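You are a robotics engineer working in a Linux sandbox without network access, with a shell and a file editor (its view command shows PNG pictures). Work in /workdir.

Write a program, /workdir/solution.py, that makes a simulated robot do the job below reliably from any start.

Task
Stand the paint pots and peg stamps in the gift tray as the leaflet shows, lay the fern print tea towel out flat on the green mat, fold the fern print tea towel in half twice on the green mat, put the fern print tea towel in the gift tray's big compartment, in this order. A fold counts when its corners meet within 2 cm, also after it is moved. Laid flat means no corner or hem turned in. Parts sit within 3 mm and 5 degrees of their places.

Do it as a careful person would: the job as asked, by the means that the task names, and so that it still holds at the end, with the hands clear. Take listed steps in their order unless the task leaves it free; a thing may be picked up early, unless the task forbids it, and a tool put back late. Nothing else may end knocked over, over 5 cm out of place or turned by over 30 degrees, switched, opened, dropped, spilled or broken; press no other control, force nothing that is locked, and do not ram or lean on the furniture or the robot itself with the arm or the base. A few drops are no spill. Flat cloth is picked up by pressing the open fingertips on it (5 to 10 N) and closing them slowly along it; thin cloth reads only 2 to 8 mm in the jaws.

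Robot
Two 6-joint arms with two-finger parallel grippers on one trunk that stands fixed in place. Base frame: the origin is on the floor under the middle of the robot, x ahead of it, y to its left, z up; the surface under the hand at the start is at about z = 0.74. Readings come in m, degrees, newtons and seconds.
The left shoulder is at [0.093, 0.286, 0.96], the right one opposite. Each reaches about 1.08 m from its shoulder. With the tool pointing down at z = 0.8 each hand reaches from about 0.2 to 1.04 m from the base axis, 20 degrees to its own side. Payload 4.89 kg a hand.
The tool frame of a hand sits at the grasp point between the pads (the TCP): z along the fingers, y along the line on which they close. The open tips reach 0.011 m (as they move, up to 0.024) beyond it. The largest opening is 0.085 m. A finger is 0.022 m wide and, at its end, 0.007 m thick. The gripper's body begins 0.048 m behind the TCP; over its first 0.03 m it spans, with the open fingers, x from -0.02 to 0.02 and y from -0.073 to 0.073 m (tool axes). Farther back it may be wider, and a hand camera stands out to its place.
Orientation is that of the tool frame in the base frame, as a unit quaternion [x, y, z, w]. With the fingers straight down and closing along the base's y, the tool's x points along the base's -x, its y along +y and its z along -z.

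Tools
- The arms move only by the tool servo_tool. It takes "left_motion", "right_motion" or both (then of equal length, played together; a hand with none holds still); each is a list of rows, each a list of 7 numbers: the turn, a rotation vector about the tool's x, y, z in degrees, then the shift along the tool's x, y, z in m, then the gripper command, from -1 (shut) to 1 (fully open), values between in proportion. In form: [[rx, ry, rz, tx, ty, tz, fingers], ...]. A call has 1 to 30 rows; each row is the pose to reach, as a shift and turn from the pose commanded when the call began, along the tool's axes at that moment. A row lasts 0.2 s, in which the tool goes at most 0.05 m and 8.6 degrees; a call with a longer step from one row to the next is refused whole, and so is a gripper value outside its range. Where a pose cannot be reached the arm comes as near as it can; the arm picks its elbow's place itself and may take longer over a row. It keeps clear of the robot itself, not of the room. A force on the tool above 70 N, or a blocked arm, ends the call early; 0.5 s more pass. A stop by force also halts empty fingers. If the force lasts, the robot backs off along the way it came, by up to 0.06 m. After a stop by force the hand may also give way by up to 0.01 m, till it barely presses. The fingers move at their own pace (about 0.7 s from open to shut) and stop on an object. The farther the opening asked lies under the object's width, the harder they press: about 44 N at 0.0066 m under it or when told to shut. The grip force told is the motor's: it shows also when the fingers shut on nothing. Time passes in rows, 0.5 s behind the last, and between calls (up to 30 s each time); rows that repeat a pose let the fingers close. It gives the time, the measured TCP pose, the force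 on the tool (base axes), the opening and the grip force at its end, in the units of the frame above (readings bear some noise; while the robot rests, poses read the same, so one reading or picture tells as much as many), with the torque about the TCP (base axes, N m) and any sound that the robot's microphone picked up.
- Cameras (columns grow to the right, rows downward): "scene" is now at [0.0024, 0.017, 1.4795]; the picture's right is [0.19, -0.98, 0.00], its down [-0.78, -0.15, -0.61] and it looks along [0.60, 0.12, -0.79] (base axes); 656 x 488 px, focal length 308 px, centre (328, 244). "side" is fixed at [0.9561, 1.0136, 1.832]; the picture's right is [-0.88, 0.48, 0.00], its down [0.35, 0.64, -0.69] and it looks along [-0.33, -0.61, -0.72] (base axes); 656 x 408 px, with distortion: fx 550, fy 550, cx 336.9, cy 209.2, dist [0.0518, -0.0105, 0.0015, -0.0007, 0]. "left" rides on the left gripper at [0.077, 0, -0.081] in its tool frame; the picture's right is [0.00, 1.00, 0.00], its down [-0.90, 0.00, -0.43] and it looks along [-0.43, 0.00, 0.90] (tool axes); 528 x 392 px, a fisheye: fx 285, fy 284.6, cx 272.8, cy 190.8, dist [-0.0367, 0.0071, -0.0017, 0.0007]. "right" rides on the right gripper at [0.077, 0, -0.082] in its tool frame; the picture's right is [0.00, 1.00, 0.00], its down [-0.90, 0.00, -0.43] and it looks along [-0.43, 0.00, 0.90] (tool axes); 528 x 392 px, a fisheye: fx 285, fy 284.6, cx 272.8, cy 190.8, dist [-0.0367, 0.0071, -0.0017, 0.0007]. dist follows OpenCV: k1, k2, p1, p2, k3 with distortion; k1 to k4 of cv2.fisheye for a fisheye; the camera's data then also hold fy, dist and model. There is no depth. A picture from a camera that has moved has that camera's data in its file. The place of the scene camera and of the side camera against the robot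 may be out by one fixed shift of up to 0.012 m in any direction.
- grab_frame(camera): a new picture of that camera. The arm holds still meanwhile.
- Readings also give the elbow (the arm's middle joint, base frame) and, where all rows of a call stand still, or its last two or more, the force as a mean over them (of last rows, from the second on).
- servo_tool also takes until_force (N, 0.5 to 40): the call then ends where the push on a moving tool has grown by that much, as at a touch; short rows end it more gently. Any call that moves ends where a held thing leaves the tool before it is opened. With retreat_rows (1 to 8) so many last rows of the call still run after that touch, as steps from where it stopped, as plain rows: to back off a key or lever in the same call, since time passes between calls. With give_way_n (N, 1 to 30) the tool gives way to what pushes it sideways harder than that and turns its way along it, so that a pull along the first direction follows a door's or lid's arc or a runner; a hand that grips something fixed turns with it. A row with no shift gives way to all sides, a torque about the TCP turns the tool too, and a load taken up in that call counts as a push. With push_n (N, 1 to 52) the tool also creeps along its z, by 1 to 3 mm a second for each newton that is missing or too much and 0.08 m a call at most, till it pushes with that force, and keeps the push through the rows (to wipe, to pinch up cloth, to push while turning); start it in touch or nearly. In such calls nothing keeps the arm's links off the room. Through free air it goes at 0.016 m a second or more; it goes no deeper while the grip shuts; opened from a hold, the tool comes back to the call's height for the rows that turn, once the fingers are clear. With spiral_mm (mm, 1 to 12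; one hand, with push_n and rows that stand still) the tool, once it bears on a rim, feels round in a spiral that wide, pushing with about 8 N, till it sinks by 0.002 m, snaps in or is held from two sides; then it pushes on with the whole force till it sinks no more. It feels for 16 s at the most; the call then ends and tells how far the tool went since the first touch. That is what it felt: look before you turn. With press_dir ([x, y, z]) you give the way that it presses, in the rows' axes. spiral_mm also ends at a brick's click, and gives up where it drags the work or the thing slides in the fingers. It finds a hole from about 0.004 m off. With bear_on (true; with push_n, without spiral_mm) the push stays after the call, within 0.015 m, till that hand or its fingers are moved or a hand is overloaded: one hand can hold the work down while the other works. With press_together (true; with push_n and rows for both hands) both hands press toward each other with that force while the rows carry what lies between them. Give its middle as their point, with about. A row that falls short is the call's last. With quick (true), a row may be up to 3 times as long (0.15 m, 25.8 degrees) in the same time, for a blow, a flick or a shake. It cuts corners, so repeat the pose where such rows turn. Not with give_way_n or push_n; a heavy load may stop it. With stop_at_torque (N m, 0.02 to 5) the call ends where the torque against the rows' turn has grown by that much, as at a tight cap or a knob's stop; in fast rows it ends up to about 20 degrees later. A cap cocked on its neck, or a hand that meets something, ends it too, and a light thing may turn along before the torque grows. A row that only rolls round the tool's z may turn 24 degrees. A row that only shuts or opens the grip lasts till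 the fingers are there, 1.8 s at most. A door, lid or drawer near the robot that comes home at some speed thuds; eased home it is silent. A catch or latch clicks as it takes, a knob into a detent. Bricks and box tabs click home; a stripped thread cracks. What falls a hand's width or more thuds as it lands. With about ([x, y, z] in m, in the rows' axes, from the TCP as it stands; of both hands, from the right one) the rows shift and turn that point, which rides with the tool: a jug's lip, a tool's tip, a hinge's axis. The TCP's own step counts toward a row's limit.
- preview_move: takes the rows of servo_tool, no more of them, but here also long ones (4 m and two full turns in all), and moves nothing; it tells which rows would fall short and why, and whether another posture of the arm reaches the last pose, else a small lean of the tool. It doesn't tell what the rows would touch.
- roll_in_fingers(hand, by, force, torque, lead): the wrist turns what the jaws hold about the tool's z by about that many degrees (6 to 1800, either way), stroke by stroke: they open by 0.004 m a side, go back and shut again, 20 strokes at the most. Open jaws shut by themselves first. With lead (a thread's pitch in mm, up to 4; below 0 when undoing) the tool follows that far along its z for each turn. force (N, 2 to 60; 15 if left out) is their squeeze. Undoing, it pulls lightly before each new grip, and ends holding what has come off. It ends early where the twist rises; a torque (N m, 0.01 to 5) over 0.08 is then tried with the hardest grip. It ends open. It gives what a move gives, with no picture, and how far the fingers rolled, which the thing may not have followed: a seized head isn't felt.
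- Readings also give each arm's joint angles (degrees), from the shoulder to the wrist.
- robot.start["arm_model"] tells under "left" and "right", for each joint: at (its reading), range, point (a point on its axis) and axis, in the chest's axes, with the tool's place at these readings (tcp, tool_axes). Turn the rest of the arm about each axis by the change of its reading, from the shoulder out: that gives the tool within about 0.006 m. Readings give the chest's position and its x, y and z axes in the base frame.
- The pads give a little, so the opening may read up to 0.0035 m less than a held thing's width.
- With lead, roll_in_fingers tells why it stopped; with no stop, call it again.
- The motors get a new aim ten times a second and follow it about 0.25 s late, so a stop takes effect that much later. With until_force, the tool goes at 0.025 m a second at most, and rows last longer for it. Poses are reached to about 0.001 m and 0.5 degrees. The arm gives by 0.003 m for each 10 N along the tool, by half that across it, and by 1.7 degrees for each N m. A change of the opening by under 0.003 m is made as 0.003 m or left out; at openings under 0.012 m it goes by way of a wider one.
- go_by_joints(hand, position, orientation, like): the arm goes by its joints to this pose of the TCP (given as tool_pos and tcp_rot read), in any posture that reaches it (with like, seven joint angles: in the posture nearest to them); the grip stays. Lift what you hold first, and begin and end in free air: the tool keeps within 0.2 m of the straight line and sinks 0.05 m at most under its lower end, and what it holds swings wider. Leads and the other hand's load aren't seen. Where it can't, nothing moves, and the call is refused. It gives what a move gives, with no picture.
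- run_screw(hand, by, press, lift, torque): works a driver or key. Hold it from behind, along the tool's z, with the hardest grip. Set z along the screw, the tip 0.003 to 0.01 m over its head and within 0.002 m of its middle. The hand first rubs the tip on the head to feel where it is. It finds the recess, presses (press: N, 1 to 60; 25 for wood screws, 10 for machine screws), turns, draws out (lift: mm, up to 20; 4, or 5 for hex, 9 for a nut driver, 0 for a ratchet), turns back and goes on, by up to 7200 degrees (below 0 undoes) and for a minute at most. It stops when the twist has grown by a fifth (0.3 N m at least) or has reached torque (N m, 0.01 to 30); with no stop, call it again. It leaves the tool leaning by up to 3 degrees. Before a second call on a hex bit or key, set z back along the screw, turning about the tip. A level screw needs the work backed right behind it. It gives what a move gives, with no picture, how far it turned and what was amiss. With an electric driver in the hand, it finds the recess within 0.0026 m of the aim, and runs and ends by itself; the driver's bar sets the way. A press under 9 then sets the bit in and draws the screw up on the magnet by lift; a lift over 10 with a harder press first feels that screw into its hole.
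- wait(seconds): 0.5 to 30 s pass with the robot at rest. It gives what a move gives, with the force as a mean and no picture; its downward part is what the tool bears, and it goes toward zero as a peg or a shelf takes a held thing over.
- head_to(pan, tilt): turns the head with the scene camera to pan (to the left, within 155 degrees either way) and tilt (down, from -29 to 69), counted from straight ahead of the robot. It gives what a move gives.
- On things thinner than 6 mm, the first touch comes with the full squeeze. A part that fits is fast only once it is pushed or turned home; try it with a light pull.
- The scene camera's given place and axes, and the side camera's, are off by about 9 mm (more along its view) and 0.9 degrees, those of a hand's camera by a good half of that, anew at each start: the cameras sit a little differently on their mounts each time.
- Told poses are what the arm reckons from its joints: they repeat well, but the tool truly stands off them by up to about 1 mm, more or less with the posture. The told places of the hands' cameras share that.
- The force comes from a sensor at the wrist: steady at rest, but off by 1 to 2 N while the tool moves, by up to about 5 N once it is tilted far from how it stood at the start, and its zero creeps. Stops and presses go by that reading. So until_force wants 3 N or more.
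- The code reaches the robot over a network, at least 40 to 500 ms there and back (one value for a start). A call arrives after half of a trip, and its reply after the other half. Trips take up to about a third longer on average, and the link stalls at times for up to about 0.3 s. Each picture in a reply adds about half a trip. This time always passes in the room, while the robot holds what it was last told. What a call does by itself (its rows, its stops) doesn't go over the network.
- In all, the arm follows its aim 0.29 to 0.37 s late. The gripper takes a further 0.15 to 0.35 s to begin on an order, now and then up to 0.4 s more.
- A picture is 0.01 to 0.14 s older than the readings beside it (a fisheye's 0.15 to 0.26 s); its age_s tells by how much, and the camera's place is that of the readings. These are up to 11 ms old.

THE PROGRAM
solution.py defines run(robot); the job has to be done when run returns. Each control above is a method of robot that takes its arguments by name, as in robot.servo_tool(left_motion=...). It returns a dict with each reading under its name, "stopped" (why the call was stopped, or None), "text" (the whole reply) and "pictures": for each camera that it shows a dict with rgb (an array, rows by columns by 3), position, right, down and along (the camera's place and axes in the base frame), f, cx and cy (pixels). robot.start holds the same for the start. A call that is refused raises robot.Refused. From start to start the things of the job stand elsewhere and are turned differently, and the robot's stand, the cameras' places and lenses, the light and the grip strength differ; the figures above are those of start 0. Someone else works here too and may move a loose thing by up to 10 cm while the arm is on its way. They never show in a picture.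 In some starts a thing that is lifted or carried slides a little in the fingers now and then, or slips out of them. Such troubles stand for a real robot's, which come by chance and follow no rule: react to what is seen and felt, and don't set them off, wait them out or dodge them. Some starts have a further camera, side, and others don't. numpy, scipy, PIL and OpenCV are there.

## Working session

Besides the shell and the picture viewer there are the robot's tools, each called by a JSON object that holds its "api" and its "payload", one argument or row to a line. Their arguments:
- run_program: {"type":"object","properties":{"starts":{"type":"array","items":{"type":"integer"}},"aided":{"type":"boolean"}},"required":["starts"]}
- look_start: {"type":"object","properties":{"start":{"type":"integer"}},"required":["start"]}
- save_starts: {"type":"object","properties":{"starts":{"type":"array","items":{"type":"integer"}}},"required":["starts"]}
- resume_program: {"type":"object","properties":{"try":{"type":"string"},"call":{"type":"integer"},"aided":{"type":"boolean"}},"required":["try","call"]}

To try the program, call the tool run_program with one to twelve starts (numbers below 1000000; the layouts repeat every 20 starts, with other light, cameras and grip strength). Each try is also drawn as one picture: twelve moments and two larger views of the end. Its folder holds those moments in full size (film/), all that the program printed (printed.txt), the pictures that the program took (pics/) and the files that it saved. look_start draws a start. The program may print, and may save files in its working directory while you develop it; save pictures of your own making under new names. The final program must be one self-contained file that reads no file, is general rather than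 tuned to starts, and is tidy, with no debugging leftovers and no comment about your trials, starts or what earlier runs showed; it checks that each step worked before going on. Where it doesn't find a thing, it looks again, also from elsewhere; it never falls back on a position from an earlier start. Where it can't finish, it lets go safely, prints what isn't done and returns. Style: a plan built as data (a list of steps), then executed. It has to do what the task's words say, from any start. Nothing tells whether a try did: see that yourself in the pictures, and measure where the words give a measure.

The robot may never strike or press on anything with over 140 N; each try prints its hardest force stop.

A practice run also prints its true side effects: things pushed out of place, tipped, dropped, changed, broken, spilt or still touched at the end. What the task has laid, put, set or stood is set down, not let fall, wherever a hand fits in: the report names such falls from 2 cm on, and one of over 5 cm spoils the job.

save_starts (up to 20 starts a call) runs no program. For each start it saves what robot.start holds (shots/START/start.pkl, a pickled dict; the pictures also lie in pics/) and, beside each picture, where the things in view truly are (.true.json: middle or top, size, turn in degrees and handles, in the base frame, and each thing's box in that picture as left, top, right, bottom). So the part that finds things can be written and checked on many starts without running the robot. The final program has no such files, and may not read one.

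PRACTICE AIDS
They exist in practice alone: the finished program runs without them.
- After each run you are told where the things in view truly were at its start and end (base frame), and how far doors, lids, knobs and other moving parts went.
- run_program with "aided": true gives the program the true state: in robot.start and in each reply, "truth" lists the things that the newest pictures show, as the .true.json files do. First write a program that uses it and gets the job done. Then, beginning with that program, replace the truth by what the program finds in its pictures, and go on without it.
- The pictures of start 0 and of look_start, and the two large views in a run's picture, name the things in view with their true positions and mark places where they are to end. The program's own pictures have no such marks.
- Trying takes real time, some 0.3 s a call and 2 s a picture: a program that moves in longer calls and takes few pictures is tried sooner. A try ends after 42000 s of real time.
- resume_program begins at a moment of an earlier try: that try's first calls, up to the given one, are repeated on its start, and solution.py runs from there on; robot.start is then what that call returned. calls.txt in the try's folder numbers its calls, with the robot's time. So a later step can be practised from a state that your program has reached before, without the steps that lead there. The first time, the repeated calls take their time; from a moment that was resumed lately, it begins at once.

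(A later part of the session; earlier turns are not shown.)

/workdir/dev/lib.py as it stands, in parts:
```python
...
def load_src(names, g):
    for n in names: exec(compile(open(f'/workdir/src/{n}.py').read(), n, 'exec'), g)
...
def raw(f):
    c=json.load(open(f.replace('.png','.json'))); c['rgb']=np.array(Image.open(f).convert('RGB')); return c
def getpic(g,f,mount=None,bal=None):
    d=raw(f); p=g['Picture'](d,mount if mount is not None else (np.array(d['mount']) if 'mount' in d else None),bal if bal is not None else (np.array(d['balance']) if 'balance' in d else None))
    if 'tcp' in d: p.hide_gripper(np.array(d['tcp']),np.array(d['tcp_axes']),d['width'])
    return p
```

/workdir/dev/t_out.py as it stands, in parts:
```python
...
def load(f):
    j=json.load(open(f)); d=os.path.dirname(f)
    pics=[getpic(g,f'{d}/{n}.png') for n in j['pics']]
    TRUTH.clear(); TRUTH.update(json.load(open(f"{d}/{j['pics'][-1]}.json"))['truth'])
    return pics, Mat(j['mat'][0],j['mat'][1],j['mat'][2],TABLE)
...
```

```bash
cd /workdir && cat src/a_head.py src/c_rig.py
```

```text
"""Packs the gift set: stands the pots and stamps in the tray, then spreads, folds and adds the towel.

Lengths are in metres and angles in degrees, in the robot's base frame.
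"""
import collections
import contextlib
import functools

import cv2
import numpy as np
from scipy import ndimage
from scipy.optimize import least_squares
from scipy.sparse import coo_matrix, csgraph
from scipy.spatial.transform import Rotation

HANDS = ("left", "right")
UP = np.array([0.0, 0.0, 1.0])
TABLE = 0.74  # height of the table top
WIDE = 0.085  # the largest opening


class Trouble(Exception):
    """A step didn't work out."""


# ---------------------------------------------------------------- geometry

def turn(axis, degrees):
    return Rotation.from_euler(axis, degrees, degrees=True).as_matrix()


def tool(yaw=0.0, pitch=0.0, roll=0.0):
    """Tool axes: fingers down and camera toward the robot at zero; pitch swings the tips away from the camera."""
    return turn("z", yaw) @ turn("y", -pitch) @ turn("x", roll) @ np.diag([-1.0, 1.0, -1.0])


def yaw_of(axes):
    return float(np.degrees(np.arctan2(-axes[0, 1], axes[1, 1])))


def leaning(lean):
    """The turn that swings fingers which point down toward a level vector, by as many degrees as it is long."""
    return Rotation.from_rotvec([lean[1], -lean[0], 0.0], degrees=True).as_matrix()


def between(first, last, share):
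    """Tool axes part of the way from first to last, turning by way of zero yaw, where the wrist has room."""
    yaws = yaw_of(first), yaw_of(last)
    lean, last_lean = turn("z", -yaws[0]) @ first, turn("z", -yaws[1]) @ last
    change = Rotation.from_matrix(lean.T @ last_lean).as_rotvec()
    return turn("z", yaws[0] + share * (yaws[1] - yaws[0])) @ lean @ Rotation.from_rotvec(share * change).as_matrix()


def unit(v):
    v = np.asarray(v, float)
    return v / max(np.linalg.norm(v), 1e-12)


def heading(v):
    return float(np.degrees(np.arctan2(v[1], v[0])))


def direction(degrees):
    return np.array([np.cos(np.radians(degrees)), np.sin(np.radians(degrees))])


def left_of(v):
    return np.array([-v[1], v[0]])


def wrap(degrees, period=360.0):
    return (degrees + period / 2) % period - period / 2


def at(xy, z):
    xy = np.asarray(xy, float)[..., :2]
    return np.concatenate([xy, np.broadcast_to(z, xy.shape[:-1])[..., None]], -1)


def distance(a, b):
    return float(np.linalg.norm(np.asarray(a) - np.asarray(b)))


def tip_reach(width):
    """How far the fingertips stand beyond the TCP at an opening."""
    return float(np.interp(width, [0.02, 0.03, 0.04, 0.06, WIDE], [0.0235, 0.023, 0.0218, 0.018, 0.0101]))


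# ---------------------------------------------------------------- the robot

class Arm:
    """Kinematics of one arm, to tell beforehand which poses it reaches."""

    def __init__(self, model, chest):
        self.chest = np.array(chest, float)
        self.moving = [i for i, axis in enumerate(model["axis"]) if np.any(axis)]
        self.zero = np.array(model["at"], float)[self.moving]
        self.limits = np.array(model["range"], float)[self.moving]
        self.points = np.array(model["point"], float)[self.moving]
        self.axes = np.array([unit(model["axis"][i]) for i in self.moving])
        self.tcp = np.array(model["tcp"], float)
        self.tool_axes = Rotation.from_matrix(np.array(model["tool_axes"], float).T).as_matrix()

    def forward(self, angles):
        turns = Rotation.from_rotvec(self.axes * (angles - self.zero)[:, None], degrees=True).as_matrix()
        axes, shift, joints, lines = np.eye(3), self.chest, [], []
        for point, axis, step in zip(self.points, self.axes, turns):
            joints.append(axes @ point + shift)
            lines.append(axes @ axis)
            axes = axes @ step
            shift = joints[-1] - axes @ point
        return axes @ self.tcp + shift, axes @ self.tool_axes, np.array(joints), np.array(lines)

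    def solve(self, place, axes, seed):
        """Joint angles for a pose in the posture of seed, or None."""
        angles = np.array(seed, float)
        for _ in range(60):
            tcp, tool_axes, joints, lines = self.forward(angles)
            error = np.r_[place - tcp, 0.3 * Rotation.from_matrix(axes @ tool_axes.T).as_rotvec()]
            if np.linalg.norm(error) < 3e-4:
                return angles
            jacobian = np.r_[np.cross(lines, tcp - joints).T, 0.3 * lines.T]
            step = np.degrees(np.linalg.solve(jacobian.T @ jacobian + 1e-4 * np.eye(6), jacobian.T @ error))
            angles += step * min(1.0, 20 / np.abs(step).max())
        return None

    def room(self, angles):
        """Degrees left before a joint's end, a stretched elbow or a straight wrist."""
        if angles is None:
            return -90.0
        ends = np.minimum(angles - self.limits[:, 0], self.limits[:, 1] - angles).min()
        return float(min(ends, angles[2] - 12, angles[4] - 15, 165 - angles[4]))


class Rig:
    """Moves the hands to poses in the base frame and takes pictures."""

    def __init__(self, robot):
        self.robot = robot
        self.reading = robot.start
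        self.arms = {h: Arm(robot.start["arm_model"][h], robot.start["chest position"]) for h in HANDS}
        self.aim = {h: self.pose(h) for h in HANDS}
        self.opening = {h: WIDE for h in HANDS}
        self.mount = {h: np.zeros(6) for h in HANDS}
        self.balance = {h: np.ones(3) for h in HANDS}

    def pose(self, hand):
        return (np.array(self.reading[hand + "_tool_pos"], float),
                Rotation.from_quat(self.reading[hand + "_tcp_rot"]).as_matrix())

    def width(self, hand):
        return self.reading[hand + "_grip_width"]

    def torque(self, hand, lever):
        """The torque on the tool about a point that lies by lever from the TCP."""
        return np.array(self.reading[hand + "_wrist_torque"]) - np.cross(lever, self.reading[hand + "_wrist_force"])

    def room(self, hand, place, axes):
        arm = self.arms[hand]
        return arm.room(arm.solve(np.asarray(place, float), axes, arm.zero))

    def picture(self, hand):
        picture = Picture(self.robot.grab_frame(camera=hand)["pictures"][hand], self.mount[hand], self.balance[hand])
        picture.hide_gripper(*self.pose(hand), self.width(hand))
        return picture

    def play(self, tracks, **options):
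        """Sends each hand through its list of (place, axes, opening); gives why it stopped, or None."""
        length = max(len(track) for track in tracks.values())
        tracks = {h: track + track[-1:] * (length - len(track)) for h, track in tracks.items()}
        for first in range(0, length, 30):
            motions = {}
            for hand, track in tracks.items():
                origin, frame = self.aim[hand]
                motions[hand + "_motion"] = [
                    np.r_[Rotation.from_matrix(frame.T @ axes).as_rotvec(degrees=True), frame.T @ (place - origin),
                          np.clip(2 * opening / WIDE - 1, -1, 1)].tolist()
                    for place, axes, opening in track[first:first + 30]]
            try:
                self.reading = self.robot.servo_tool(**motions, **options)
            except self.robot.Refused as refusal:
                raise Trouble(f"a move was refused ({refusal})") from refusal
            stopped = self.reading["stopped"]
            for hand, track in tracks.items():
                place, axes, self.opening[hand] = track[first:first + 30][-1]
                if not stopped and "push_n" not in options and distance(self.pose(hand)[0], place) > 0.012:
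                    stopped = "fell short"
            for hand, track in tracks.items():
                self.follow(hand, *track[first:first + 30][-1][:2], bool(stopped or "push_n" in options))
            if stopped:
                return stopped
        return None

    def follow(self, hand, place, axes, cut_short):
        """Keeps the record of the commanded pose, from which rows count, in line with the readings."""
        now, now_axes = self.pose(hand)
        twist = Rotation.from_matrix(axes.T @ now_axes).as_rotvec()
        twist_share = 1.0 if np.linalg.norm(twist) > np.radians(1.2) else 0.0 if cut_short else 0.25
        share = 1.0 if cut_short or distance(now, place) > 0.002 else 0.25
        self.aim[hand] = (place + share * (now - place), axes @ Rotation.from_rotvec(twist_share * twist).as_matrix())

    def track(self, hand, poses, step=0.045, rows=1):
        """Rows along straight legs through (place, axes, opening) poses; None keeps a value."""
        (place, axes), opening, track = self.aim[hand], self.opening[hand], []
        for pose in poses:
            pose = tuple(pose) + (None,) * (3 - len(pose))
            goal = place if pose[0] is None else np.asarray(pose[0], float)
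            goal_axes = axes if pose[1] is None else pose[1]
            opening = opening if pose[2] is None else pose[2]
            angle = 10 * Rotation.from_matrix(axes.T @ between(axes, goal_axes, 0.1)).magnitude()
            count = int(max(rows, np.ceil(distance(goal, place) / step), np.ceil(angle / 0.135)))
            track += [(place + (goal - place) * k / count, between(axes, goal_axes, k / count), opening)
                      for k in range(1, count + 1)]
            place, axes = goal, goal_axes
        return track

    def go(self, hand, *poses, step=0.045, rest=0, **options):
        """Moves one hand through the poses and rests for some rows."""
        track = self.track(hand, poses, step)
        return self.play({hand: track + track[-1:] * rest}, **options)

    def grip(self, hand, opening):
        return self.go(hand, (None, None, opening))

    def rise(self, hand, z, **options):
        place = self.aim[hand][0]
        return self.go(hand, (at(place, z),), **options) if place[2] < z - 0.001 else None

    def move(self, step=0.045, rest=0, options=None, **goals):
        """Moves the hands together, each to a (place, axes, opening), and rests for some rows."""
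        rows = max(len(self.track(h, [goal], step)) for h, goal in goals.items())
        tracks = {h: self.track(h, [goal], step, rows) for h, goal in goals.items()}
        return self.play({h: t + t[-1:] * rest for h, t in tracks.items()}, **(options or {}))
```

```bash
cd /workdir && cat src/f_tray.py src/g_bench.py src/m_plan.py exp/full.py
```

```text
# ---------------------------------------------------------------- finding the tray

INSERT_TOP = TABLE + 0.02
TRAY_FLOOR = TABLE + 0.006
TRAY_RIM = TABLE + 0.028
TRAY_HALF = np.array([0.13, 0.16])
COMPARTMENT = np.array([0.0, -0.06])
COMPARTMENT_HALF = np.array([0.125, 0.095])
PLAY = 0.001  # by how much a hole's radius exceeds its part's

# the leaflet's plan: each part's hole in the tray's axes, seen from above with the insert at the top
HOLES = {
    "teal pot": (-0.09, 0.124), "yellow pot": (-0.03, 0.124), "pink pot": (0.03, 0.124), "blue pot": (0.09, 0.124),
    "green stamp": (-0.06, 0.064), "red stamp": (0.0, 0.064), "black stamp": (0.06, 0.064)}


class Tray(Mat):
    """The gift tray; its own y axis points from the big compartment to the insert."""

    def __init__(self, centre, yaw):
        super().__init__(centre, yaw, TRAY_HALF, TRAY_RIM)

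    def hole(self, name):
        return self.point(HOLES[name])


def sight_tray(pictures, around):
    """The tray, roughly, from the pattern of its brown insert, or None."""
    chart = Chart(around, 0.42, 0.004)
    brown, seen = 0.0, 0.0
    for picture in pictures:
        red, green, blue = np.moveaxis(chart.view(picture, smooth(picture), INSERT_TOP), -1, 0)
        clear = chart.view(picture, picture.clear.astype(np.float32), INSERT_TOP)
        brown = brown + clear * np.clip((red / (green + 1) - 1.18) / 0.14, 0, 1) * (blue < green) * (red < 1.8 * green)
        seen = seen + clear
    brown = np.where(seen > 0.5, brown / np.maximum(seen, 0.5), 0.3).astype(np.float32)
    patch = Chart([0, 0], 0.17, chart.cell)
    best, found = 0.45, None
    for yaw in range(0, 360, 4):
        local = Tray([0, 0], yaw).local(patch.points)
        inside = (np.abs(local) < [0.125, 0.06]).all(-1)
        solid = inside.copy()
        for name, hole in HOLES.items():
            solid &= np.linalg.norm(local + [0, 0.095] - hole, axis=-1) > PARTS[name][0][0]
        plain = (np.abs(local - [0, -0.02]) < [0.133, 0.088]).all(-1) & ~solid
        pattern = (solid / solid.sum() - 0.5 * (plain & inside) / (plain & inside).sum()
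                   - 0.5 * (plain & ~inside) / (plain & ~inside).sum())
        _, score, _, corner = cv2.minMaxLoc(cv2.matchTemplate(brown, pattern.astype(np.float32), cv2.TM_CCORR))
        if score > best:
            best, found = score, Tray(chart.point(corner) + 0.17 - Tray([0, 0], yaw).point([0, 0.095]), yaw)
    return found


def fit_tray(tray, picture, empty):
    """The tray fitted to the rims of the empty holes, and for each one in view the share of its rim that fits."""
    image = np.ascontiguousarray(smooth(picture, 0.6)[..., 1])
    spokes = np.array([direction(a) for a in range(0, 360, 6)])
    clear = picture.clear.astype(np.float32)
    empty = [n for n in empty if picture.sample(clear, picture.project(at(tray.hole(n) + 0.015 * spokes, INSERT_TOP))).mean() > 0.8]
    shares = {}
    for reach in (7, 4, 2, 2):
        rows, gaps, names = [], [], []
        for name in empty:
            centre, radius = tray.hole(name), PARTS[name][0][0] + PLAY
            rim = at(centre + radius * spokes, INSERT_TOP)
            beyond = np.linalg.norm(picture.on_plane(picture.project(rim), TRAY_FLOOR) - centre, axis=1) - radius
            floor = at(centre + (radius - 0.0003) * spokes, TRAY_FLOOR + 0.0005)
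            for points, keep, sign in ((rim, beyond < -0.001, -1), (floor, beyond > 0.001, -1), (rim, beyond > 0.003, 1)):
                keep = keep & (picture.sample(clear, picture.project(points)) > 0.99)
                if keep.any() and (sign < 0 or reach < 4):
                    pixels, _, rise = find_edges(picture, sign * image, points[keep], at(spokes[keep], 0.0), reach)
                    offset = picture.on_plane(pixels, points[0, 2]) - points[keep, :2]
                    good = rise > 4 + 0.06 * picture.sample(image, pixels)
                    gaps.append((offset * spokes[keep]).sum(1)[good] * 1000)
                    rows.append(np.c_[spokes[keep], spokes[keep] @ left_of(centre - tray.centre), np.full(keep.sum(), sign * 0.001)][good] * 1000)
                    names += [name if sign < 0 else ""] * good.sum()
        if len(names) < 20:
            return tray, {}
        rows, gaps = np.concatenate(rows), np.concatenate(gaps)
        weights = np.ones(len(gaps))
        for _ in range(10):
            change = np.linalg.solve(rows.T * weights @ rows + np.diag([1e3, 1e3, 2e3, 10]), rows.T * weights @ gaps)
            weights = 1 / (1 + ((gaps - rows @ change) / (0.12 * reach)) ** 2)
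        tray = Tray(tray.centre + change[:2], tray.yaw + np.degrees(change[2]))
        fits = np.abs(gaps - rows @ change) < 0.6
        shares = {name: float((fits & (np.array(names) == name)).sum() / len(spokes)) for name in empty}
    return tray, shares


# ---------------------------------------------------------------- getting one's bearings

SIDE = {"left": 1, "right": -1}
OTHER = {"left": "right", "right": "left"}
CRUISE = TABLE + 0.15  # a height of the TCP that clears everything on the table


class Bench:
    """The robot at its table, and what it knows of the things on it."""

    def __init__(self, robot):
        self.rig = Rig(robot)
        self.mat = self.tray = None
        self.loose = {}
        self.packed = []

    def get_bearings(self):
        """Finds the mat, calibrates the hand cameras on its edges and finds the tray."""
        rig, views, mat = self.rig, {h: [] for h in HANDS}, None
        for ahead, aside in ((0.6, 0.33), (0.75, 0.22), (0.5, 0.22)):
            rig.move(rest=1, **{h: ([ahead, SIDE[h] * aside, 1.1], tool(0, -15), WIDE) for h in HANDS})
            for hand in HANDS:
                views[hand].append(rig.picture(hand))
            mat = sight_mat(views["left"] + views["right"])
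            if mat is not None and mat.half.min() > 0.16:
                break
        if mat is None:
            raise Trouble("the green mat isn't to be seen")
        for back, aside, height, yaw, pitch in ((0.06, 0.2, 0.24, 0, -15), (0.1, 0.22, 0.17, 80, -10), (0.1, 0.22, 0.17, -80, -10)):
            rig.move(rest=1, **{h: (at(mat.point([-back, SIDE[h] * aside]), TABLE + height), tool(SIDE[h] * yaw, pitch))
                                for h in HANDS})
            for hand in HANDS:
                views[hand].append(rig.picture(hand))
        for hand in HANDS:
            rig.balance[hand] = white_balance(views[hand], mat)
            for picture in views[hand]:
                picture.balance = rig.balance[hand]
        self.mat, rig.mount, misfit = calibrate(views, mat)
        if misfit > 1.0:
            raise Trouble("the hand cameras don't agree on the mat's edges")
        self.tray = sight_tray(views["left"], self.mat.point([0, 0.4]))

    def parking(self, hand):
        return at(self.mat.point([-0.1, SIDE[hand] * 0.42]), TABLE + 0.24), tool(0, -10)

    def park(self, hand):
        place = self.rig.aim[hand][0]
        if distance(place, self.parking(hand)[0]) > 0.01 and self.rig.go(hand, (at(place, max(place[2], CRUISE)),), self.parking(hand)):
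            self.rig.go(hand, self.parking(hand))

    def stand_back(self):
        for hand in HANDS:
            self.park(hand)

    def make_way(self, hand, spot):
        """Parks the other hand if it is near where this one is going."""
        if SIDE[hand] * (spot[1] - self.rig.aim[OTHER[hand]][0][1]) < 0.4:
            self.park(OTHER[hand])

    def travel(self, hand, place, axes, opening=None):
        """Takes a hand up, across and down to a pose."""
        self.make_way(hand, place)
        start, legs = self.rig.aim[hand][0], []
        if distance(start[:2], place[:2]) > 0.04:
            legs += [(at(start, CRUISE),)] * int(start[2] < CRUISE - 0.002)
            legs += [(at(place, CRUISE), axes, opening)] * int(place[2] < CRUISE - 0.002)
        return self.rig.go(hand, *legs, (place, axes, opening), rest=1)

    def look(self, hand, spot, height=0.26, opening=WIDE):
        """A picture from above a spot on the table, or from as near to it as the hand gets."""
        place, axes = at(np.asarray(spot, float) + [0.05, 0.0], TABLE + height), tool(0, -12)
        for _ in range(12):
            if self.rig.room(hand, place, axes) > 4:
                break
            place = place + at(0.03 * unit(self.parking(hand)[0][:2] - place[:2]), 0.0)
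        self.travel(hand, place, axes, opening)
        return self.rig.picture(hand)

    def let_go(self):
        """Sets down whatever the hands hold, opens them and lifts them clear."""
        rig = self.rig
        for hand in HANDS:
            if rig.width(hand) > rig.opening[hand] + 0.001 and rig.opening[hand] < 0.04:
                rig.go(hand, (at(rig.aim[hand][0], TABLE + 0.03),), step=0.005, until_force=5)
            if rig.opening[hand] < 0.05:
                rig.grip(hand, 0.052)
            rig.rise(hand, CRUISE)


# ---------------------------------------------------------------- the plan

SETBACKS = 10  # how many failed steps are made good before the robot gives up

Step = collections.namedtuple("Step", "what action needs", defaults=[None])  # needs tests the towel's outline


def make_plan(bench, cloth):
    packer, spreader, folder = Packer(bench), Spreader(cloth), Folder(cloth)
    return [
        Step("find the mat and the tray", bench.get_bearings),
        *(Step(f"stand the {name} in its hole", functools.partial(packer.pack, name)) for name in HOLES),
        Step("check that every part sits in its hole", packer.review),
        Step("lay the towel out flat on the mat", spreader.spread),
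        Step("fold the towel in half", folder.first, spreader.is_flat),
        Step("fold the towel in half again", folder.second, is_strip),
        Step("find the tray again", packer.review, is_quarter),
        Step("put the towel in the big compartment", folder.stow, is_quarter),
        Step("take the hands away", bench.stand_back)]


def recover(plan, index, bench, cloth):
    """Lets go after a failed step, and gives the latest step up to it for which the towel is fit."""
    outline = None
    with contextlib.suppress(Trouble):
        cloth.put_down()
        bench.let_go()
        outline = cloth.look(NEARER) if plan[index].needs else None
    while plan[index].needs and not (outline and plan[index].needs(outline)):
        index -= 1
    return index


def run(robot):
    bench = Bench(robot)
    cloth = Cloth(bench)
    plan, index, setbacks = make_plan(bench, cloth), 0, 0
    while index < len(plan) and setbacks <= SETBACKS:
        try:
            plan[index].action()
            index += 1
        except Trouble as trouble:
            print(f"Couldn't {plan[index].what}: {trouble}.")
            index, setbacks = recover(plan, index, bench, cloth), setbacks + 1
    print("Not done: " + "; ".join(step.what for step in plan[index:]) + "." if plan[index:] else "The job is done.")
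trace(Packer, 'search', 'hover', 'pass_on', 'turn_over', 'insert', 'sight_hole', 'is_seated', 'seating', 'review')
trace(Spreader, 'hang', 'lay_by_diagonal', 'lay_by_hem', 'lay_flat')
_flat = Spreader.is_flat
def _spy_flat(self, o):
    r = _flat(self, o)
    if o.area > 0.85 * LONG * SHORT: log('   flat?', r, o.sides() * 1000, o.gaps() * 1000)
    return r
Spreader.is_flat = _spy_flat
_torque = Rig.torque
def _spy_torque(self, hand, lever):
    r = _torque(self, hand, lever); log('   torque', r * 1000, self.reading[hand + '_wrist_force'], self.pose(hand)[0] * 1000); return r
Rig.torque = _spy_torque
_found = Packer.find_packed
def _spy_found(self):
    r = _found(self); t = TRUTH.get('gift tray'); tray = self.bench.tray
    log('FOUND', len(r), [round(distance(s, tray.hole(n)) * 1000, 1) for n, s in r.items()], ((tray.centre - t['centre'][:2]) * 1000, round(wrap(tray.yaw - t['yaw']), 1)) if t else '')
    if t: log('PARTS', [(round(distance(true_of(n)['centre'][:2], Tray(t['centre'][:2], t['yaw']).hole(n)) * 1000), true_of(n)['tilt'], round(true_of(n)['foot_top_z'][0] * 1000 - 746)) for n in HOLES])
    return r
Packer.find_packed = _spy_found
def _spy_fold(name, is_neat):
    step = getattr(Folder, name)
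    def spy(self):
        o = self.cloth.outline
        try: step(self)
        finally:
            if self.cloth.outline is not o: o = self.cloth.outline; log('FOLD', fold_truth(), o.sides() * 1000, o.gaps() * 1000, corner_text(), is_neat(o))
    setattr(Folder, name, spy)
_spy_fold('first', is_strip); _spy_fold('second', is_quarter)
_clasp = Cloth.clasp
def _spy_clasp(self, spots, way):
    try: _clasp(self, spots, way)
    finally: log('CLASP', [round(self.rig.width(h) * 1000) for h in spots])
Cloth.clasp = _spy_clasp
_stowed = is_stowed
def is_stowed(points):
    r = _stowed(points)
    log('STOWED', r, fold_truth(), len(points) and ((points - COMPARTMENT).min(0) * 1000, (points - COMPARTMENT).max(0) * 1000), 'top', TRUTH.get('fern print tea towel', {}).get('top_z')); return r
_make_plan = make_plan
def make_plan(bench, cloth):
    def logged(step):
        def action():
            log('STEP', step.what)
            try: step.action()
            except Trouble as e: log('FAILED', e); raise
        return step._replace(action=action)
    return [logged(s) for s in _make_plan(bench, cloth)]
_run = run
run = guarded(lambda robot: _run(Spy(robot)))
```

```bash
cd /workdir && cat src/e_parts.py dev/lib.py
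```

```text
# ---------------------------------------------------------------- finding the pots and stamps

POT = (0.0177, 0.0448)  # radius and height
STAMP = (0.0146, 0.0438)
BOARD = 0.009  # thickness of the board that the parts stand on
SEAM = 0.0115  # from a pot's middle to the seam of its lid

# size, hue, hue range and least saturation; black has no hue
PARTS = {
    "teal pot": (POT, 175, 14, 0.38), "yellow pot": (POT, 43, 9, 0.6), "pink pot": (POT, 339, 13, 0.4),
    "blue pot": (POT, 229, 18, 0.3), "green stamp": (STAMP, 103, 18, 0.33), "red stamp": (STAMP, 5, 9, 0.52),
    "black stamp": (STAMP, None, None, None)}
RING = np.array([direction(a) for a in range(0, 360, 10)])


class Part:
    """A pot or stamp as a cylinder; axis points from its foot to its top, and sunk is how much a hole hides."""

    def __init__(self, name, centre, axis=UP, sunk=0.0):
        self.name, self.centre, self.axis, self.sunk = name, np.array(centre, float), unit(axis), sunk
        self.radius, self.height = PARTS[name][0]
        self.lying = abs(self.axis[2]) < 0.5
        self.rise = self.radius if self.lying else self.height / 2

    def shifted(self, change):
        """The part after a shift (x, y, z) and a turn on the table (radians)."""
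        return Part(self.name, self.centre + change[:3], turn("z", np.degrees(change[3])) @ self.axis, self.sunk)

    def spokes(self):
        side = unit(np.cross(self.axis, UP if self.lying else [1.0, 0.0, 0.0]))
        return RING[:, :1] * side + RING[:, 1:] * np.cross(self.axis, side)

    def outline(self, picture):
        """The silhouette as a convex polygon of pixels."""
        rim = self.centre + self.radius * self.spokes()
        lift = self.axis * self.height / 2
        return cv2.convexHull(picture.project(np.r_[rim + lift, rim - lift + self.sunk * self.axis]).astype(np.float32))[:, 0]

    def contour(self, picture):
        """Points of the surface that lie on the silhouette, with their outward normals."""
        spokes, to_camera = self.spokes(), picture.place - self.centre
        facing = spokes @ to_camera > self.radius
        points, normals = [], []
        for end in (1,) if self.sunk else (-1, 1):
            keep = facing != (end * self.axis @ to_camera > self.height / 2)
            rim = self.centre + end * self.axis * self.height / 2 + self.radius * spokes[keep]
            normal = np.cross(np.cross(self.axis, spokes[keep]), rim - picture.place)
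            normal *= np.sign((normal * (rim - self.centre)).sum(1) + 1e-12)[:, None]
            points.append(rim)
            normals.append(normal / np.linalg.norm(normal, axis=1, keepdims=True))
        across = to_camera - self.axis * (self.axis @ to_camera)
        cosine = self.radius / max(np.linalg.norm(across), 1e-9)
        for side in (-1, 1) if cosine < 0.7 else ():
            spoke = cosine * unit(across) + side * np.sqrt(1 - cosine ** 2) * np.cross(self.axis, unit(across))
            steps = np.linspace(1.3 * self.sunk - 0.42 * self.height, 0.42 * self.height, 10)
            points.append(self.centre + self.radius * spoke + steps[:, None] * self.axis)
            normals.append(np.tile(spoke, (10, 1)))
        return np.concatenate(points), np.concatenate(normals)


def colour_votes(picture, name):
    """Per pixel: 1 for the part's colour, about 0 for a like colour, a label or what is hidden, less for the rest."""
    hue, saturation, value = np.moveaxis(cv2.cvtColor(smooth(picture) / 255, cv2.COLOR_RGB2HSV), -1, 0)
    _, middle, spread, least = PARTS[name]
    if middle is None:
        span = picture.focal[0] / (picture.place[2] - TABLE - 0.04)
        around = cv2.morphologyEx(value, cv2.MORPH_CLOSE, np.ones((int(0.04 * span) | 1,) * 2))
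        dots = value > 0.04 + 1.4 * cv2.morphologyEx(value, cv2.MORPH_OPEN, disc(0.0035 * span))
        face = cv2.dilate(opened(closed(dots, 0.006 * span), 0.005 * span).astype(np.uint8), disc(0.004 * span)) > 0
        grey = saturation * (value + 0.1) < 0.085 + 0.15 * closed(dots, 0.003 * span)
        own, dark = face & grey, grey * (value < 0.42) * (1 - value / (around + 0.001))
        akin = value < np.minimum(0.25, 0.8 * around)
    else:
        dark = np.zeros_like(value)
        own = (np.abs(wrap(hue - middle)) < spread) & (saturation > least) & (value > 0.07)
        akin = (np.abs(wrap(hue - middle)) < spread + 16) & (saturation > 0.7 * least) & (np.abs(hue - 35) > 17)
        if name == "yellow pot":  # its lid may glare till it is no deeper in colour than the wood, but brighter
            own |= (np.abs(hue - 45) < 7) & (saturation > 0.38) & (value > 1.25 * np.median(value[picture.clear]) + 0.1)
            akin = (np.abs(hue - 38) < 10) & (saturation > least)
    pale = (saturation < 0.2) | (saturation < 0.36) & (np.abs(hue - 40) < 35)
    return np.select([~picture.clear, own, dark > 0.5, dark > 0.3, akin, pale], [0.0, 1.0, 0.8, 0.6, 0.25, -0.2], -0.7).astype(np.float32)


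def cover(part, picture, votes):
    """The sum of the votes inside the part's silhouette, and the silhouette's area."""
    outline = part.outline(picture)
    low = np.maximum(np.floor(outline.min(0)), 0).astype(int)
    patch = votes[low[1]:max(int(outline[:, 1].max()) + 2, 0), low[0]:max(int(outline[:, 0].max()) + 2, 0)]
    if not patch.size:
        return 0.0, 1.0
    inside = cv2.fillConvexPoly(np.zeros(patch.shape, np.uint8), np.round((outline - low) * 16).astype(np.int32), 1, shift=4)
    return float(patch[inside > 0].sum()), cv2.contourArea(outline)


def climb(part, pictures, votes):
    """The nearby pose whose silhouettes take in most of the part's colour."""
    def total(candidate):
        return sum(cover(candidate, p, v)[0] for p, v in zip(pictures, votes))

    best = total(part)
    moves = np.diag([1.0, 1.0, 0.0, 60.0])[[0, 1, 3] if part.lying else [0, 1]]
    for step in (0.006, 0.003, 0.0012):
        for _ in range(6):
            score, candidate = max(((total(c), c) for c in (part.shifted(m * step) for m in np.r_[moves, -moves])),
                                   key=lambda pair: pair[0])
            if score <= best:
                break
            best, part = score, candidate
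    return part


def fit_edges(part, pictures, free_height=False):
    """The part fitted to the colour edges round its silhouettes, and the share of the contour that has an edge."""
    free = np.array([True, True, free_height, part.lying])
    images = [smooth(p, 0.6) for p in pictures]
    share = 0.0
    for reach in (5, 3, 2):
        rows, gaps, count = [], [], 0
        for picture, image in zip(pictures, images):
            points, normals = part.contour(picture)
            pixels = picture.project(points)
            ways = picture.project(points + 0.0001 * normals) - pixels
            scale = np.linalg.norm(ways, axis=1) / 0.0001
            ways /= np.linalg.norm(ways, axis=1, keepdims=True)
            steps = np.arange(-reach - 1, reach + 1.01, 0.5)
            samples = pixels[:, None] + steps[:, None] * ways[:, None]
            seen = picture.sample(picture.clear.astype(np.float32), samples).min(1) > 0.99
            profiles = picture.sample(image, samples)
            slopes = np.linalg.norm((profiles[:, 4:] - profiles[:, :-4]) / (profiles.mean(1, keepdims=True) + 12), axis=2)
            best, row = slopes.argmax(1), np.arange(len(points))
            good = seen & (best > 0) & (best < slopes.shape[1] - 1) & (slopes[row, best] > 0.1)
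            near = np.abs(np.arange(slopes.shape[1]) - best[:, None]) <= 2
            weights = np.maximum(slopes - 0.6 * slopes[row, best][:, None], 0) * near + 1e-9
            gaps.append(((weights * steps[2:-2]).sum(1) / weights.sum(1))[good])
            spin = (np.cross(UP, points - part.centre) * normals).sum(1)
            rows.append((np.c_[normals, spin] * scale[:, None])[good][:, free])
            count += seen.sum()
        rows, gaps = np.concatenate(rows), np.concatenate(gaps)
        if len(gaps) < 15:
            return part, 0.0
        rows = np.c_[rows, np.ones(len(rows))]
        weights, change = np.ones(len(gaps)), np.zeros(4)
        stiffness = np.diag(np.r_[np.array([1e3, 1e3, 1e3, 1.0])[free], 30.0 if not free_height else 1e6])
        for _ in range(8):
            solution = np.linalg.solve(rows.T * weights @ rows + stiffness, rows.T * weights @ gaps)
            weights = 1 / (1 + ((gaps - rows @ solution) / (0.2 * reach)) ** 2)
        change[free] = solution[:-1]
        part, share = part.shifted(change), float((np.abs(gaps - rows @ solution) < 0.8).sum() / count)
    return part, share


def sight_part(name, pictures, levels, known=None):
    """The part's pose from the pictures, or None; levels(spot) lists the (height, sunk) it may rest at there."""
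    votes = [colour_votes(p, name) for p in pictures]
    radius, height = PARTS[name][0]
    seeds, poses = [], []
    for picture, mask in [(p, vote > level) for level in (0.9, 0.7, 0.5) for p, vote in zip(pictures, votes)]:
        count, _, stats, middles = cv2.connectedComponentsWithStats(closed(opened(mask, 1), 4).astype(np.uint8))
        for k in range(1, count):
            spot = picture.on_plane(middles[k], TABLE + 0.025)
            size = stats[k, cv2.CC_STAT_AREA] / cv2.contourArea(Part(name, at(spot, TABLE + 0.025)).outline(picture))
            if 0.08 < size < 2.5 and levels(spot) and all(distance(spot, other) > 0.012 for other in seeds):
                seeds.append(spot)
                poses += [Part(name, at(picture.on_plane(middles[k], z + share * height), z + height / 2), UP, sunk)
                          for z, sunk in levels(spot) for share in (0.5, 1.0)]
                poses += [Part(name, at(spot, levels(spot)[0][0] + radius), at(direction(a), 0.0)) for a in (0, 60, 120)]
    poses = [climb(pose, pictures, votes) for pose in poses] + [pose for pose in poses if not pose.lying]
    poses += [pose.shifted(np.r_[way * pose.axis, 0]) for pose in poses if pose.lying for way in (-0.005, 0.005)]
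    clear = [p.clear.astype(np.float32) for p in pictures]

    def filled(pose):
        seen = [cover(pose, p, c) for p, c in zip(pictures, clear)]
        if max(area / whole for area, whole in seen) < 0.7:
            return 0.0
        return sum(cover(pose, p, v)[0] for p, v in zip(pictures, votes)) / sum(area for area, _ in seen)

    best, found = 0.0, None
    for pose in poses + [known] * (known is not None):
        if filled(pose) > 0.1:
            pose, share = fit_edges(pose, pictures)
            merit = share + 0.5 * filled(pose)
            if share > 0.45 and filled(pose) > 0.15 and merit > best and levels(pose.centre[:2]):
                best, found = merit, pose
    return found


def shows_dots(part, picture):
    """Whether the end of a stamp that faces the camera is the one with the white dots."""
    end = part.axis * np.sign(part.axis @ (picture.place - part.centre))
    points = part.centre + end * part.height / 2 + np.array([0.005, 0.0075, 0.01])[:, None, None] * part.spokes()
    white = picture.sample(smooth(picture, 0.5), picture.project(points)).min(-1) + 10
    return np.percentile(white, 92) > 1.4 * np.percentile(white, 20)


def top_end(part, picture):
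    """The part with its axis toward its top: a pot's lid or a stamp's dots."""
    if part.name.endswith("stamp"):
        way = np.sign(part.axis @ (picture.place - part.centre)) * (1 if shows_dots(part, picture) else -1)
    elif part.lying:
        spokes = part.spokes()
        spokes = spokes[spokes @ unit(picture.place - part.centre) > 0.45]
        steps = np.arange(-0.018, 0.0181, 0.00025)
        points = part.centre + part.radius * spokes[:, None] + steps[:, None] * part.axis
        profile = np.median(np.log(picture.sample(smooth(picture, 0.5), picture.project(points)).max(-1) + 5), axis=0)
        dip = ndimage.grey_closing(profile, size=13) - profile
        way = max((1, -1), key=lambda end: dip[np.abs(steps - end * SEAM) < 0.0018].max())
    else:
        way = 1
    return Part(part.name, part.centre, way * part.axis, part.sunk)


import sys, json, glob, pickle, time
sys.path.insert(0,'/workdir/dev')
from PIL import Image
def load_src(names, g):
    for n in names: exec(compile(open(f'/workdir/src/{n}.py').read(), n, 'exec'), g)
import numpy as np
def raw(f):
    c=json.load(open(f.replace('.png','.json'))); c['rgb']=np.array(Image.open(f).convert('RGB')); return c
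def getpic(g,f,mount=None,bal=None):
    d=raw(f); p=g['Picture'](d,mount if mount is not None else (np.array(d['mount']) if 'mount' in d else None),bal if bal is not None else (np.array(d['balance']) if 'balance' in d else None))
    if 'tcp' in d: p.hide_gripper(np.array(d['tcp']),np.array(d['tcp_axes']),d['width'])
    return p
```

```bash
cd /workdir && cat > dev/t_hole.py <<'EOF'
from lib import *
g={}
load_src(['a_head','b_camera','c_rig','d_mat','e_parts','f_tray'],g)
globals().update(g)
for f in sys.argv[2:]:
    d=raw(f)
    p=getpic(g,f)
    tr=[t for t in d.get('truth',[]) if t['name']=='gift tray'] if isinstance(d.get('truth'),list) else None
    print(f, list(d.keys()))
    break
EOF
cd dev && python t_hole.py x ../runs/053_start23/p034_left.png; python -c "
import json; d=json.load(open('../runs/053_start23/p034_left.json')); print({k:(v if k!='truth' else type(v)) for k,v in d.items()}); t=d['truth']; print([x for x in (t if isinstance(t,list) else t.values()) if 'tray' in str(x)][:1])"; cd ..; grep -n "p03[3-8]\|sight_hole" runs/053_start23/log.txt | head -30 | cut -c1-220
```

```text
../runs/053_start23/p034_left.png ['position', 'right', 'down', 'along', 'f', 'cx', 'cy', 'fy', 'dist', 'model', 'age_s', 'tcp', 'tcp_axes', 'width', 'mount', 'balance', 'truth', 'rgb']
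{'position': [0.6906, 0.4916, 0.9086], 'right': [-0.4966, 0.868, -0.0015], 'down': [0.7831, 0.4487, 0.4306], 'along': [0.3744, 0.2126, -0.9026], 'f': 285.0, 'cx': 272.8, 'cy': 190.8, 'fy': 284.6, 'dist': [-0.0367, 0.0071, -0.0017, 0.0007], 'model': 'fisheye', 'age_s': 0.156, 'tcp': [0.7575, 0.5295, 0.8272], 'tcp_axes': [[-0.869009999740163, -0.4947942587939952, 0.0005116796885149899], [-0.4947942587939952, 0.8690080009913796, -0.0019327900734140437], [0.0005116796885149899, -0.0019327900734140437, -0.9999980012512171]], 'width': 0.036, 'mount': [0.001367280941899677, 0.003531935442411781, 0.013959067251752652, -0.005788805851391896, -0.00203896734785921, -0.005918233364099397], 'balance': [0.9702624871482686, 1.0, 1.0270472542833629], 'truth': <class 'dict'>}
[{'name': 'gift tray', 'centre': [0.825, 0.396, 0.754], 'size': [0.26, 0.32, 0.028], 'yaw': 77.0, 'tilt': 0, 'foot_top_z': [0.74, 0.768]}]
26:[  53.4 c32] sight_hole (<teal pot S [666. 115. 762.] err [-0.1 -0.6 -0.6] tilt 0>, arr(3, 3), 0.7872)
28:[  56.4 c34]    sight_hole -> [684.6 333.9]
58:[ 121.1 c70] sight_hole (<yellow pot S [668. 115. 762.] err [-0.3 -1.2 -0.6] tilt 0>, arr(3, 3), 0.7872)
60:[ 125.0 c72]    sight_hole -> [697.8 393.9]
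85:[ 185.4 c104] sight_hole (<pink pot S [666. 116. 762.] err [-0.9  0.2 -0.6] tilt 0>, arr(3, 3), 0.7872)
87:[ 189.7 c106]    sight_hole -> [710.9 452.7]
102:[ 227.6 c126]    pic p033_left
107:[ 231.9 c128] sight_hole (<blue pot S [681. 115. 762.] err [-0.4 -1.2 -0.6] tilt 0>, arr(3, 3), 0.7872)
108:[ 238.4 c130]    pic p034_left
109:[ 241.7 c132]    pic p035_left
110:[ 245.3 c134]    pic p036_left
111:[ 247.8 c136]    pic p037_left
112:[ 251.4 c138]    pic p038_left
116:[ 260.1 c144] sight_hole TROUBLE the blue pot's hole isn't to be seen
134:[ 292.8 c164] sight_hole (<blue pot S [670. 116. 762.] err [-0.2 -1.2 -0.6] tilt 0>, arr(3, 3), 0.7872)
138:[ 305.3 c170]    sight_hole -> [724.  523.1]
161:[ 350.5 c195] sight_hole (<green stamp S [667. 115. 762.] err [-0.6 -1.4 -0.1] tilt 0>, arr(3, 3), 0.7868)
163:[ 354.0 c197]    sight_hole -> [749.7 362.2]
268:[ 512.8 c320] sight_hole (<green stamp S [668. 116. 762.] err [-0.4 -1.3 -0.1] tilt 0>, arr(3, 3), 0.7868)
271:[ 517.7 c324]    sight_hole -> [749.8 350.9]
301:[ 583.4 c361] sight_hole (<red stamp S [668. 115. 762.] err [-0.5 -0.1 -0.1] tilt 0>, arr(3, 3), 0.7868)
303:[ 587.7 c363]    sight_hole -> [763.  410.9]
326:[ 632.2 c387] sight_hole (<black stamp S [666. 115. 762.] err [-0.5 -0.6 -0.1] tilt 0>, arr(3, 3), 0.7868)
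328:[ 637.1 c389]    sight_hole -> [775.8 469.5]
```

```bash
cd /workdir && cat src/z_dev.py src/z_dev2.py | cut -c1-260
```

```text
# ======== development hooks
import json as _json, time as _time, pickle as _pickle
np.set_printoptions(precision=1, suppress=True, linewidth=200)
_log = open('log.txt', 'w')
TRUTH = {}
_state = dict(n=0, calls=0, t0=_time.time())
def log(*a):
    print(f"[{_state.get('t', 0):6.1f} c{_state['calls']}]", *a, file=_log, flush=True)
class Spy:
    def __init__(self, robot):
        self._r = robot; self.start = robot.start; self.Refused = robot.Refused; self.note(robot.start)
    def note(self, rep):
        tr = rep.get('truth') or []
        for t in (tr['things'] if isinstance(tr, dict) else tr): TRUTH[t['name']] = t
        if 't' in rep: _state['t'] = rep['t']
    def __getattr__(self, name):
        f = getattr(self._r, name)
        def call(**k):
            if _state.get('t', 0) > _state.get('cap', 1300): raise RuntimeError('CAPPED')
            rep = f(**k); _state['calls'] += 1; self.note(rep); self.last = rep
            if rep.get('stopped') or 'spiral_mm' in k or 'ound' in rep.get('text', ''):
                hands = [h for h in HANDS if h + '_motion' in k]
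                log('   stop:', str(rep.get('stopped')).split('; the commanded')[0].replace('the force on the tool changed by as much as was asked', 'touch')[:300], [l for l in rep['text'].split('\n') if 'ound' in l or 'spiral' in l or 'felt' in l][:2] if not 
                    *[(np.round(rep[h + '_tool_pos'], 4).tolist(), rep[h + '_wrist_force'], rep[h + '_grip_width']) for h in hands])
            return rep
        return call
_picture = Rig.picture
def _spy_picture(self, hand):
    p = _picture(self, hand); d = self.robot.last['pictures'][hand]
    _state['n'] += 1; name = f"p{_state['n']:03d}_{hand}"; p.name = name
    cv2.imwrite(name + '.png', p.rgb[..., ::-1])
    j = {k: (v.tolist() if hasattr(v, 'tolist') else v) for k, v in d.items() if k != 'rgb'}
    j.update(tcp=self.pose(hand)[0].tolist(), tcp_axes=self.pose(hand)[1].tolist(), width=self.width(hand), mount=self.mount[hand].tolist(), balance=self.balance[hand].tolist(), truth=TRUTH)
    _json.dump(j, open(name + '.json', 'w')); log('   pic', name)
    return p
Rig.picture = _spy_picture
def true_of(name):
    for n, t in TRUTH.items():
        if n.split()[0] == name.split()[0] and n.split()[-1] == name.split()[-1]: return t
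def show(v):
    if isinstance(v, Part):
        t = true_of(v.name); e = f" err {(v.centre - t['centre']) * 1000} tilt {t['tilt']}" if t else ''
        return f"<{v.name} {'L%d' % heading(v.axis) if v.lying else 'S' if v.axis[2] > 0 else 'UPSIDE'} {np.round(v.centre * 1000)}{e}>"
    if isinstance(v, Picture): return getattr(v, 'name', 'pic')
    if isinstance(v, np.ndarray): return str(v * 1000) if v.ndim == 1 and v.size < 7 else f'arr{v.shape}'
    if isinstance(v, (list, tuple)): return '(' + ', '.join(show(x) for x in v[:8]) + ')'
    if isinstance(v, float): return f'{v:.4g}'
    return str(v)[:100] if isinstance(v, (str, int, bool, np.bool_, type(None), dict)) else type(v).__name__
def trace(cls, *names):
    for n in names:
        def wrapper(self, *a, _f=getattr(cls, n), _n=n, **k):
            log(_n, show(a))
            try: r = _f(self, *a, **k)
            except Trouble as e: log(_n, 'TROUBLE', e); raise
            if r is not None: log('  ', _n, '->', show(r))
            return r
        setattr(cls, n, wrapper)
def draw_outline(o, pictures, name, marks=()):
    ims = [o.chart.view(p, p.rgb, TABLE) for p in pictures]
    im = np.ascontiguousarray(ims[0][..., ::-1]).copy()
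    clear = o.chart.view(pictures[0], pictures[0].clear.astype(np.float32), TABLE) > 0.99
    for p, i in list(zip(pictures, ims))[1:]:
        c = o.chart.view(p, p.clear.astype(np.float32), TABLE) > 0.99
        im[c & ~clear] = i[..., ::-1][c & ~clear]; clear |= c
    im = np.ascontiguousarray(im.transpose(1, 0, 2)[::-1, ::-1]); H, W = im.shape[:2]
    def px(p):
        c = o.chart.index(p); return int(round(W - 1 - c[1])), int(round(H - 1 - c[0]))
    for p, h in zip(o.points, o.heights):
        cv2.circle(im, px(p), 1, (255, 0, 0) if h < 0.004 else (0, 255, 255) if h < 0.008 else (0, 128, 255) if h < 0.015 else (0, 0, 255), -1)
    for c in o.corners:
        if c.flaw < 5:
            cv2.circle(im, px(c.tip), 3, (255, 0, 255), -1)
            cv2.putText(im, f'{c.flaw:.1f}', px(c.tip - 0.012 * c.inward), 0, 0.5, (255, 255, 255), 1, cv2.LINE_AA)
    t = TRUTH.get('fern print tea towel')
    for k, c in enumerate(t['own_corners'] if t else []):
        cv2.drawMarker(im, px(np.array(c[:2])), (0, 0, 0), cv2.MARKER_TILTED_CROSS, 9, 1)
        cv2.putText(im, f"{'abcd'[k]}{(c[2] - .74) * 1000:.0f}", px(np.array(c[:2]) + [-0.012, 0]), 0, 0.45, (0, 0, 160), 1, cv2.LINE_AA)
    for m in marks: cv2.drawMarker(im, px(m), (0, 0, 255), cv2.MARKER_CROSS, 12, 2)
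    cv2.putText(im, f'area {o.area / LONG / SHORT:.2f}', (W - 110, 14), 0, 0.5, (0, 0, 0), 1, cv2.LINE_AA)
    cv2.imwrite(name, im)
def towel_truth():
    t = TRUTH.get('fern print tea towel')
    if not t: return ''
    C = np.array(t['own_corners'])
    return f"T {np.round(C * 1000).astype(int).tolist()} open {t['lies_open']} top {t['top_z']} sides {np.round(np.linalg.norm(C - np.roll(C, -1, 0), axis=1) * 1000).astype(int).tolist()}"
_outline_init = Outline.__init__
def _spy_outline(self, pictures, mat, *a):
    _outline_init(self, pictures, mat, *a); _state['o'] = _state.get('o', 0) + 1; _state['outline'] = self
    name = f"o{_state['o']:02d}"; draw_outline(self, pictures, name + '.png')
    _json.dump(dict(pics=[p.name for p in pictures], mat=[mat.centre.tolist(), mat.yaw, mat.half.tolist()]), open(name + '.json', 'w'))
    log(name, f'area {self.area / LONG / SHORT:.2f}', [round(c.flaw, 1) for c in self.corners[:4]], np.round(np.array(cv2.minAreaRect(self.points.astype(np.float32))[1]) * 1000), towel_truth())
Outline.__init__ = _spy_outline
trace(Cloth, 'trail', 'lay_out', 'smooth_out', 'put_down')
_shift = Outline.shift
def _spy_shift(self, *a):
    r = _shift(self, *a); log('   shift', None if r is None else r * 1000); return r
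Outline.shift = _spy_shift
def nearest_corner(rig, hand):
    t = TRUTH.get('fern print tea towel')
    if not t: return ''
    p, a = rig.pose(hand); C = (np.array(t['own_corners']) - p) @ a * 1000 - [0, 0, 23.5]; k = np.linalg.norm(C, axis=1).argmin()
    return f"{'abcd'[k]} {C[k].round().astype(int).tolist()}"
_pinch = Cloth.pinch
def _spy_pinch(self, grips):
    name = f"o{_state['o']:02d}.png"; im = cv2.imread(name); o = _state['outline']; H, W = im.shape[:2]
    def px(p):
        c = o.chart.index(p); return int(round(W - 1 - c[1])), int(round(H - 1 - c[0]))
    for hand, grip in grips.items():
        for s in (-1, 1):
            m = grip.start + s * (grip.span / 2 + 0.003) * grip.along
            cv2.line(im, px(m - 0.011 * left_of(grip.along)), px(m + 0.011 * left_of(grip.along)), (0, 160, 0) if hand == 'left' else (160, 0, 160), 3)
    cv2.imwrite(name, im); t = _state['t']
    try: _pinch(self, grips)
    finally:
        if TRUTH: self.rig.picture(sorted(grips)[0])
        for hand, grip in grips.items(): log('pinch', hand, grip.spot * 1000, 'yaw %.0f' % yaw_of(self.rig.aim[hand][1]), 'tilt %.0f' % np.degrees(np.arccos(min(1, -self.rig.aim[hand][1][2, 2]))), 'w', self.rig.width(hand), 'took %.0f' % (_state['t'] - t), nea
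Cloth.pinch = _spy_pinch
_stretch = Cloth.stretch
def _spy_stretch(self, longest):
    d = distance(self.tips('left'), self.tips('right')); _stretch(self, longest)
    log('stretch %.3f -> %.3f of %.3f' % (d, distance(self.tips('left'), self.tips('right')), longest), [self.rig.width(h) for h in HANDS], [nearest_corner(self.rig, h) for h in HANDS] if TRUTH and snap(self.rig) is None else '')
Cloth.stretch = _spy_stretch
_check = Cloth.check
def _spy_check(self, stopped):
    try: _check(self, stopped)
    except Trouble as e: log('   CHECK', e, {h: (self.rig.width(h), (self.rig.pose(h)[0] * 1000).round().tolist()) for h in self.held}, str(stopped)[:80]); raise
Cloth.check = _spy_check
def guarded(f):
    def run(robot):
        import traceback
        try: f(robot)
        except Exception: log(traceback.format_exc()); print('CRASH', traceback.format_exc().strip().split('\n')[-1])
        print('t', _state.get('t'), 'real', round(_time.time() - _state['t0']))
    return run
def snap(rig, cam='scene', note=None):
    rgb = rig.robot.grab_frame(camera=cam)['pictures'][cam]['rgb']; _state['s'] = _state.get('s', 0) + 1
    cv2.imwrite(f"s{_state['s']:02d}.png", np.ascontiguousarray(rgb[..., ::-1]))
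    if note is not None: log(f"s{_state['s']:02d}", note, towel_truth())
def fold_truth():
    t = TRUTH.get('fern print tea towel')
    if not t: return ''
    C = np.array(t['own_corners']); d = lambda i, j: int(round(distance(C[i], C[j]) * 1000))
    return f"ab {d(0, 1)} cd {d(2, 3)} bc {d(1, 2)} da {d(3, 0)} ac {d(0, 2)} bd {d(1, 3)}"
def corner_text():
    t = TRUTH.get('fern print tea towel')
    if not t: return ''
    C = np.round(np.array(t['own_corners']) * 1000).astype(int) - [0, 0, 740]
    return ' '.join(f"{k}({c[0]},{c[1]},{c[2]})" for k, c in zip('abcd', C))
def spy_swings(*cams):
    _swing, _release = Cloth.swing, Cloth.release
    def note(self, what):
        for cam in cams: snap(self.rig, cam)
        log(f"s{_state['s']:02d}", what, 'tip', (self.tips('left') - TABLE * UP) * 1000, [round(self.rig.width(h) * 1000, 1) for h in HANDS], corner_text())
    def swing(self, *a, **k): _swing(self, *a, **k); note(self, 'swing')
    def release(self, *a, **k): _release(self, *a, **k); note(self, 'release')
    Cloth.swing, Cloth.release = swing, release
```

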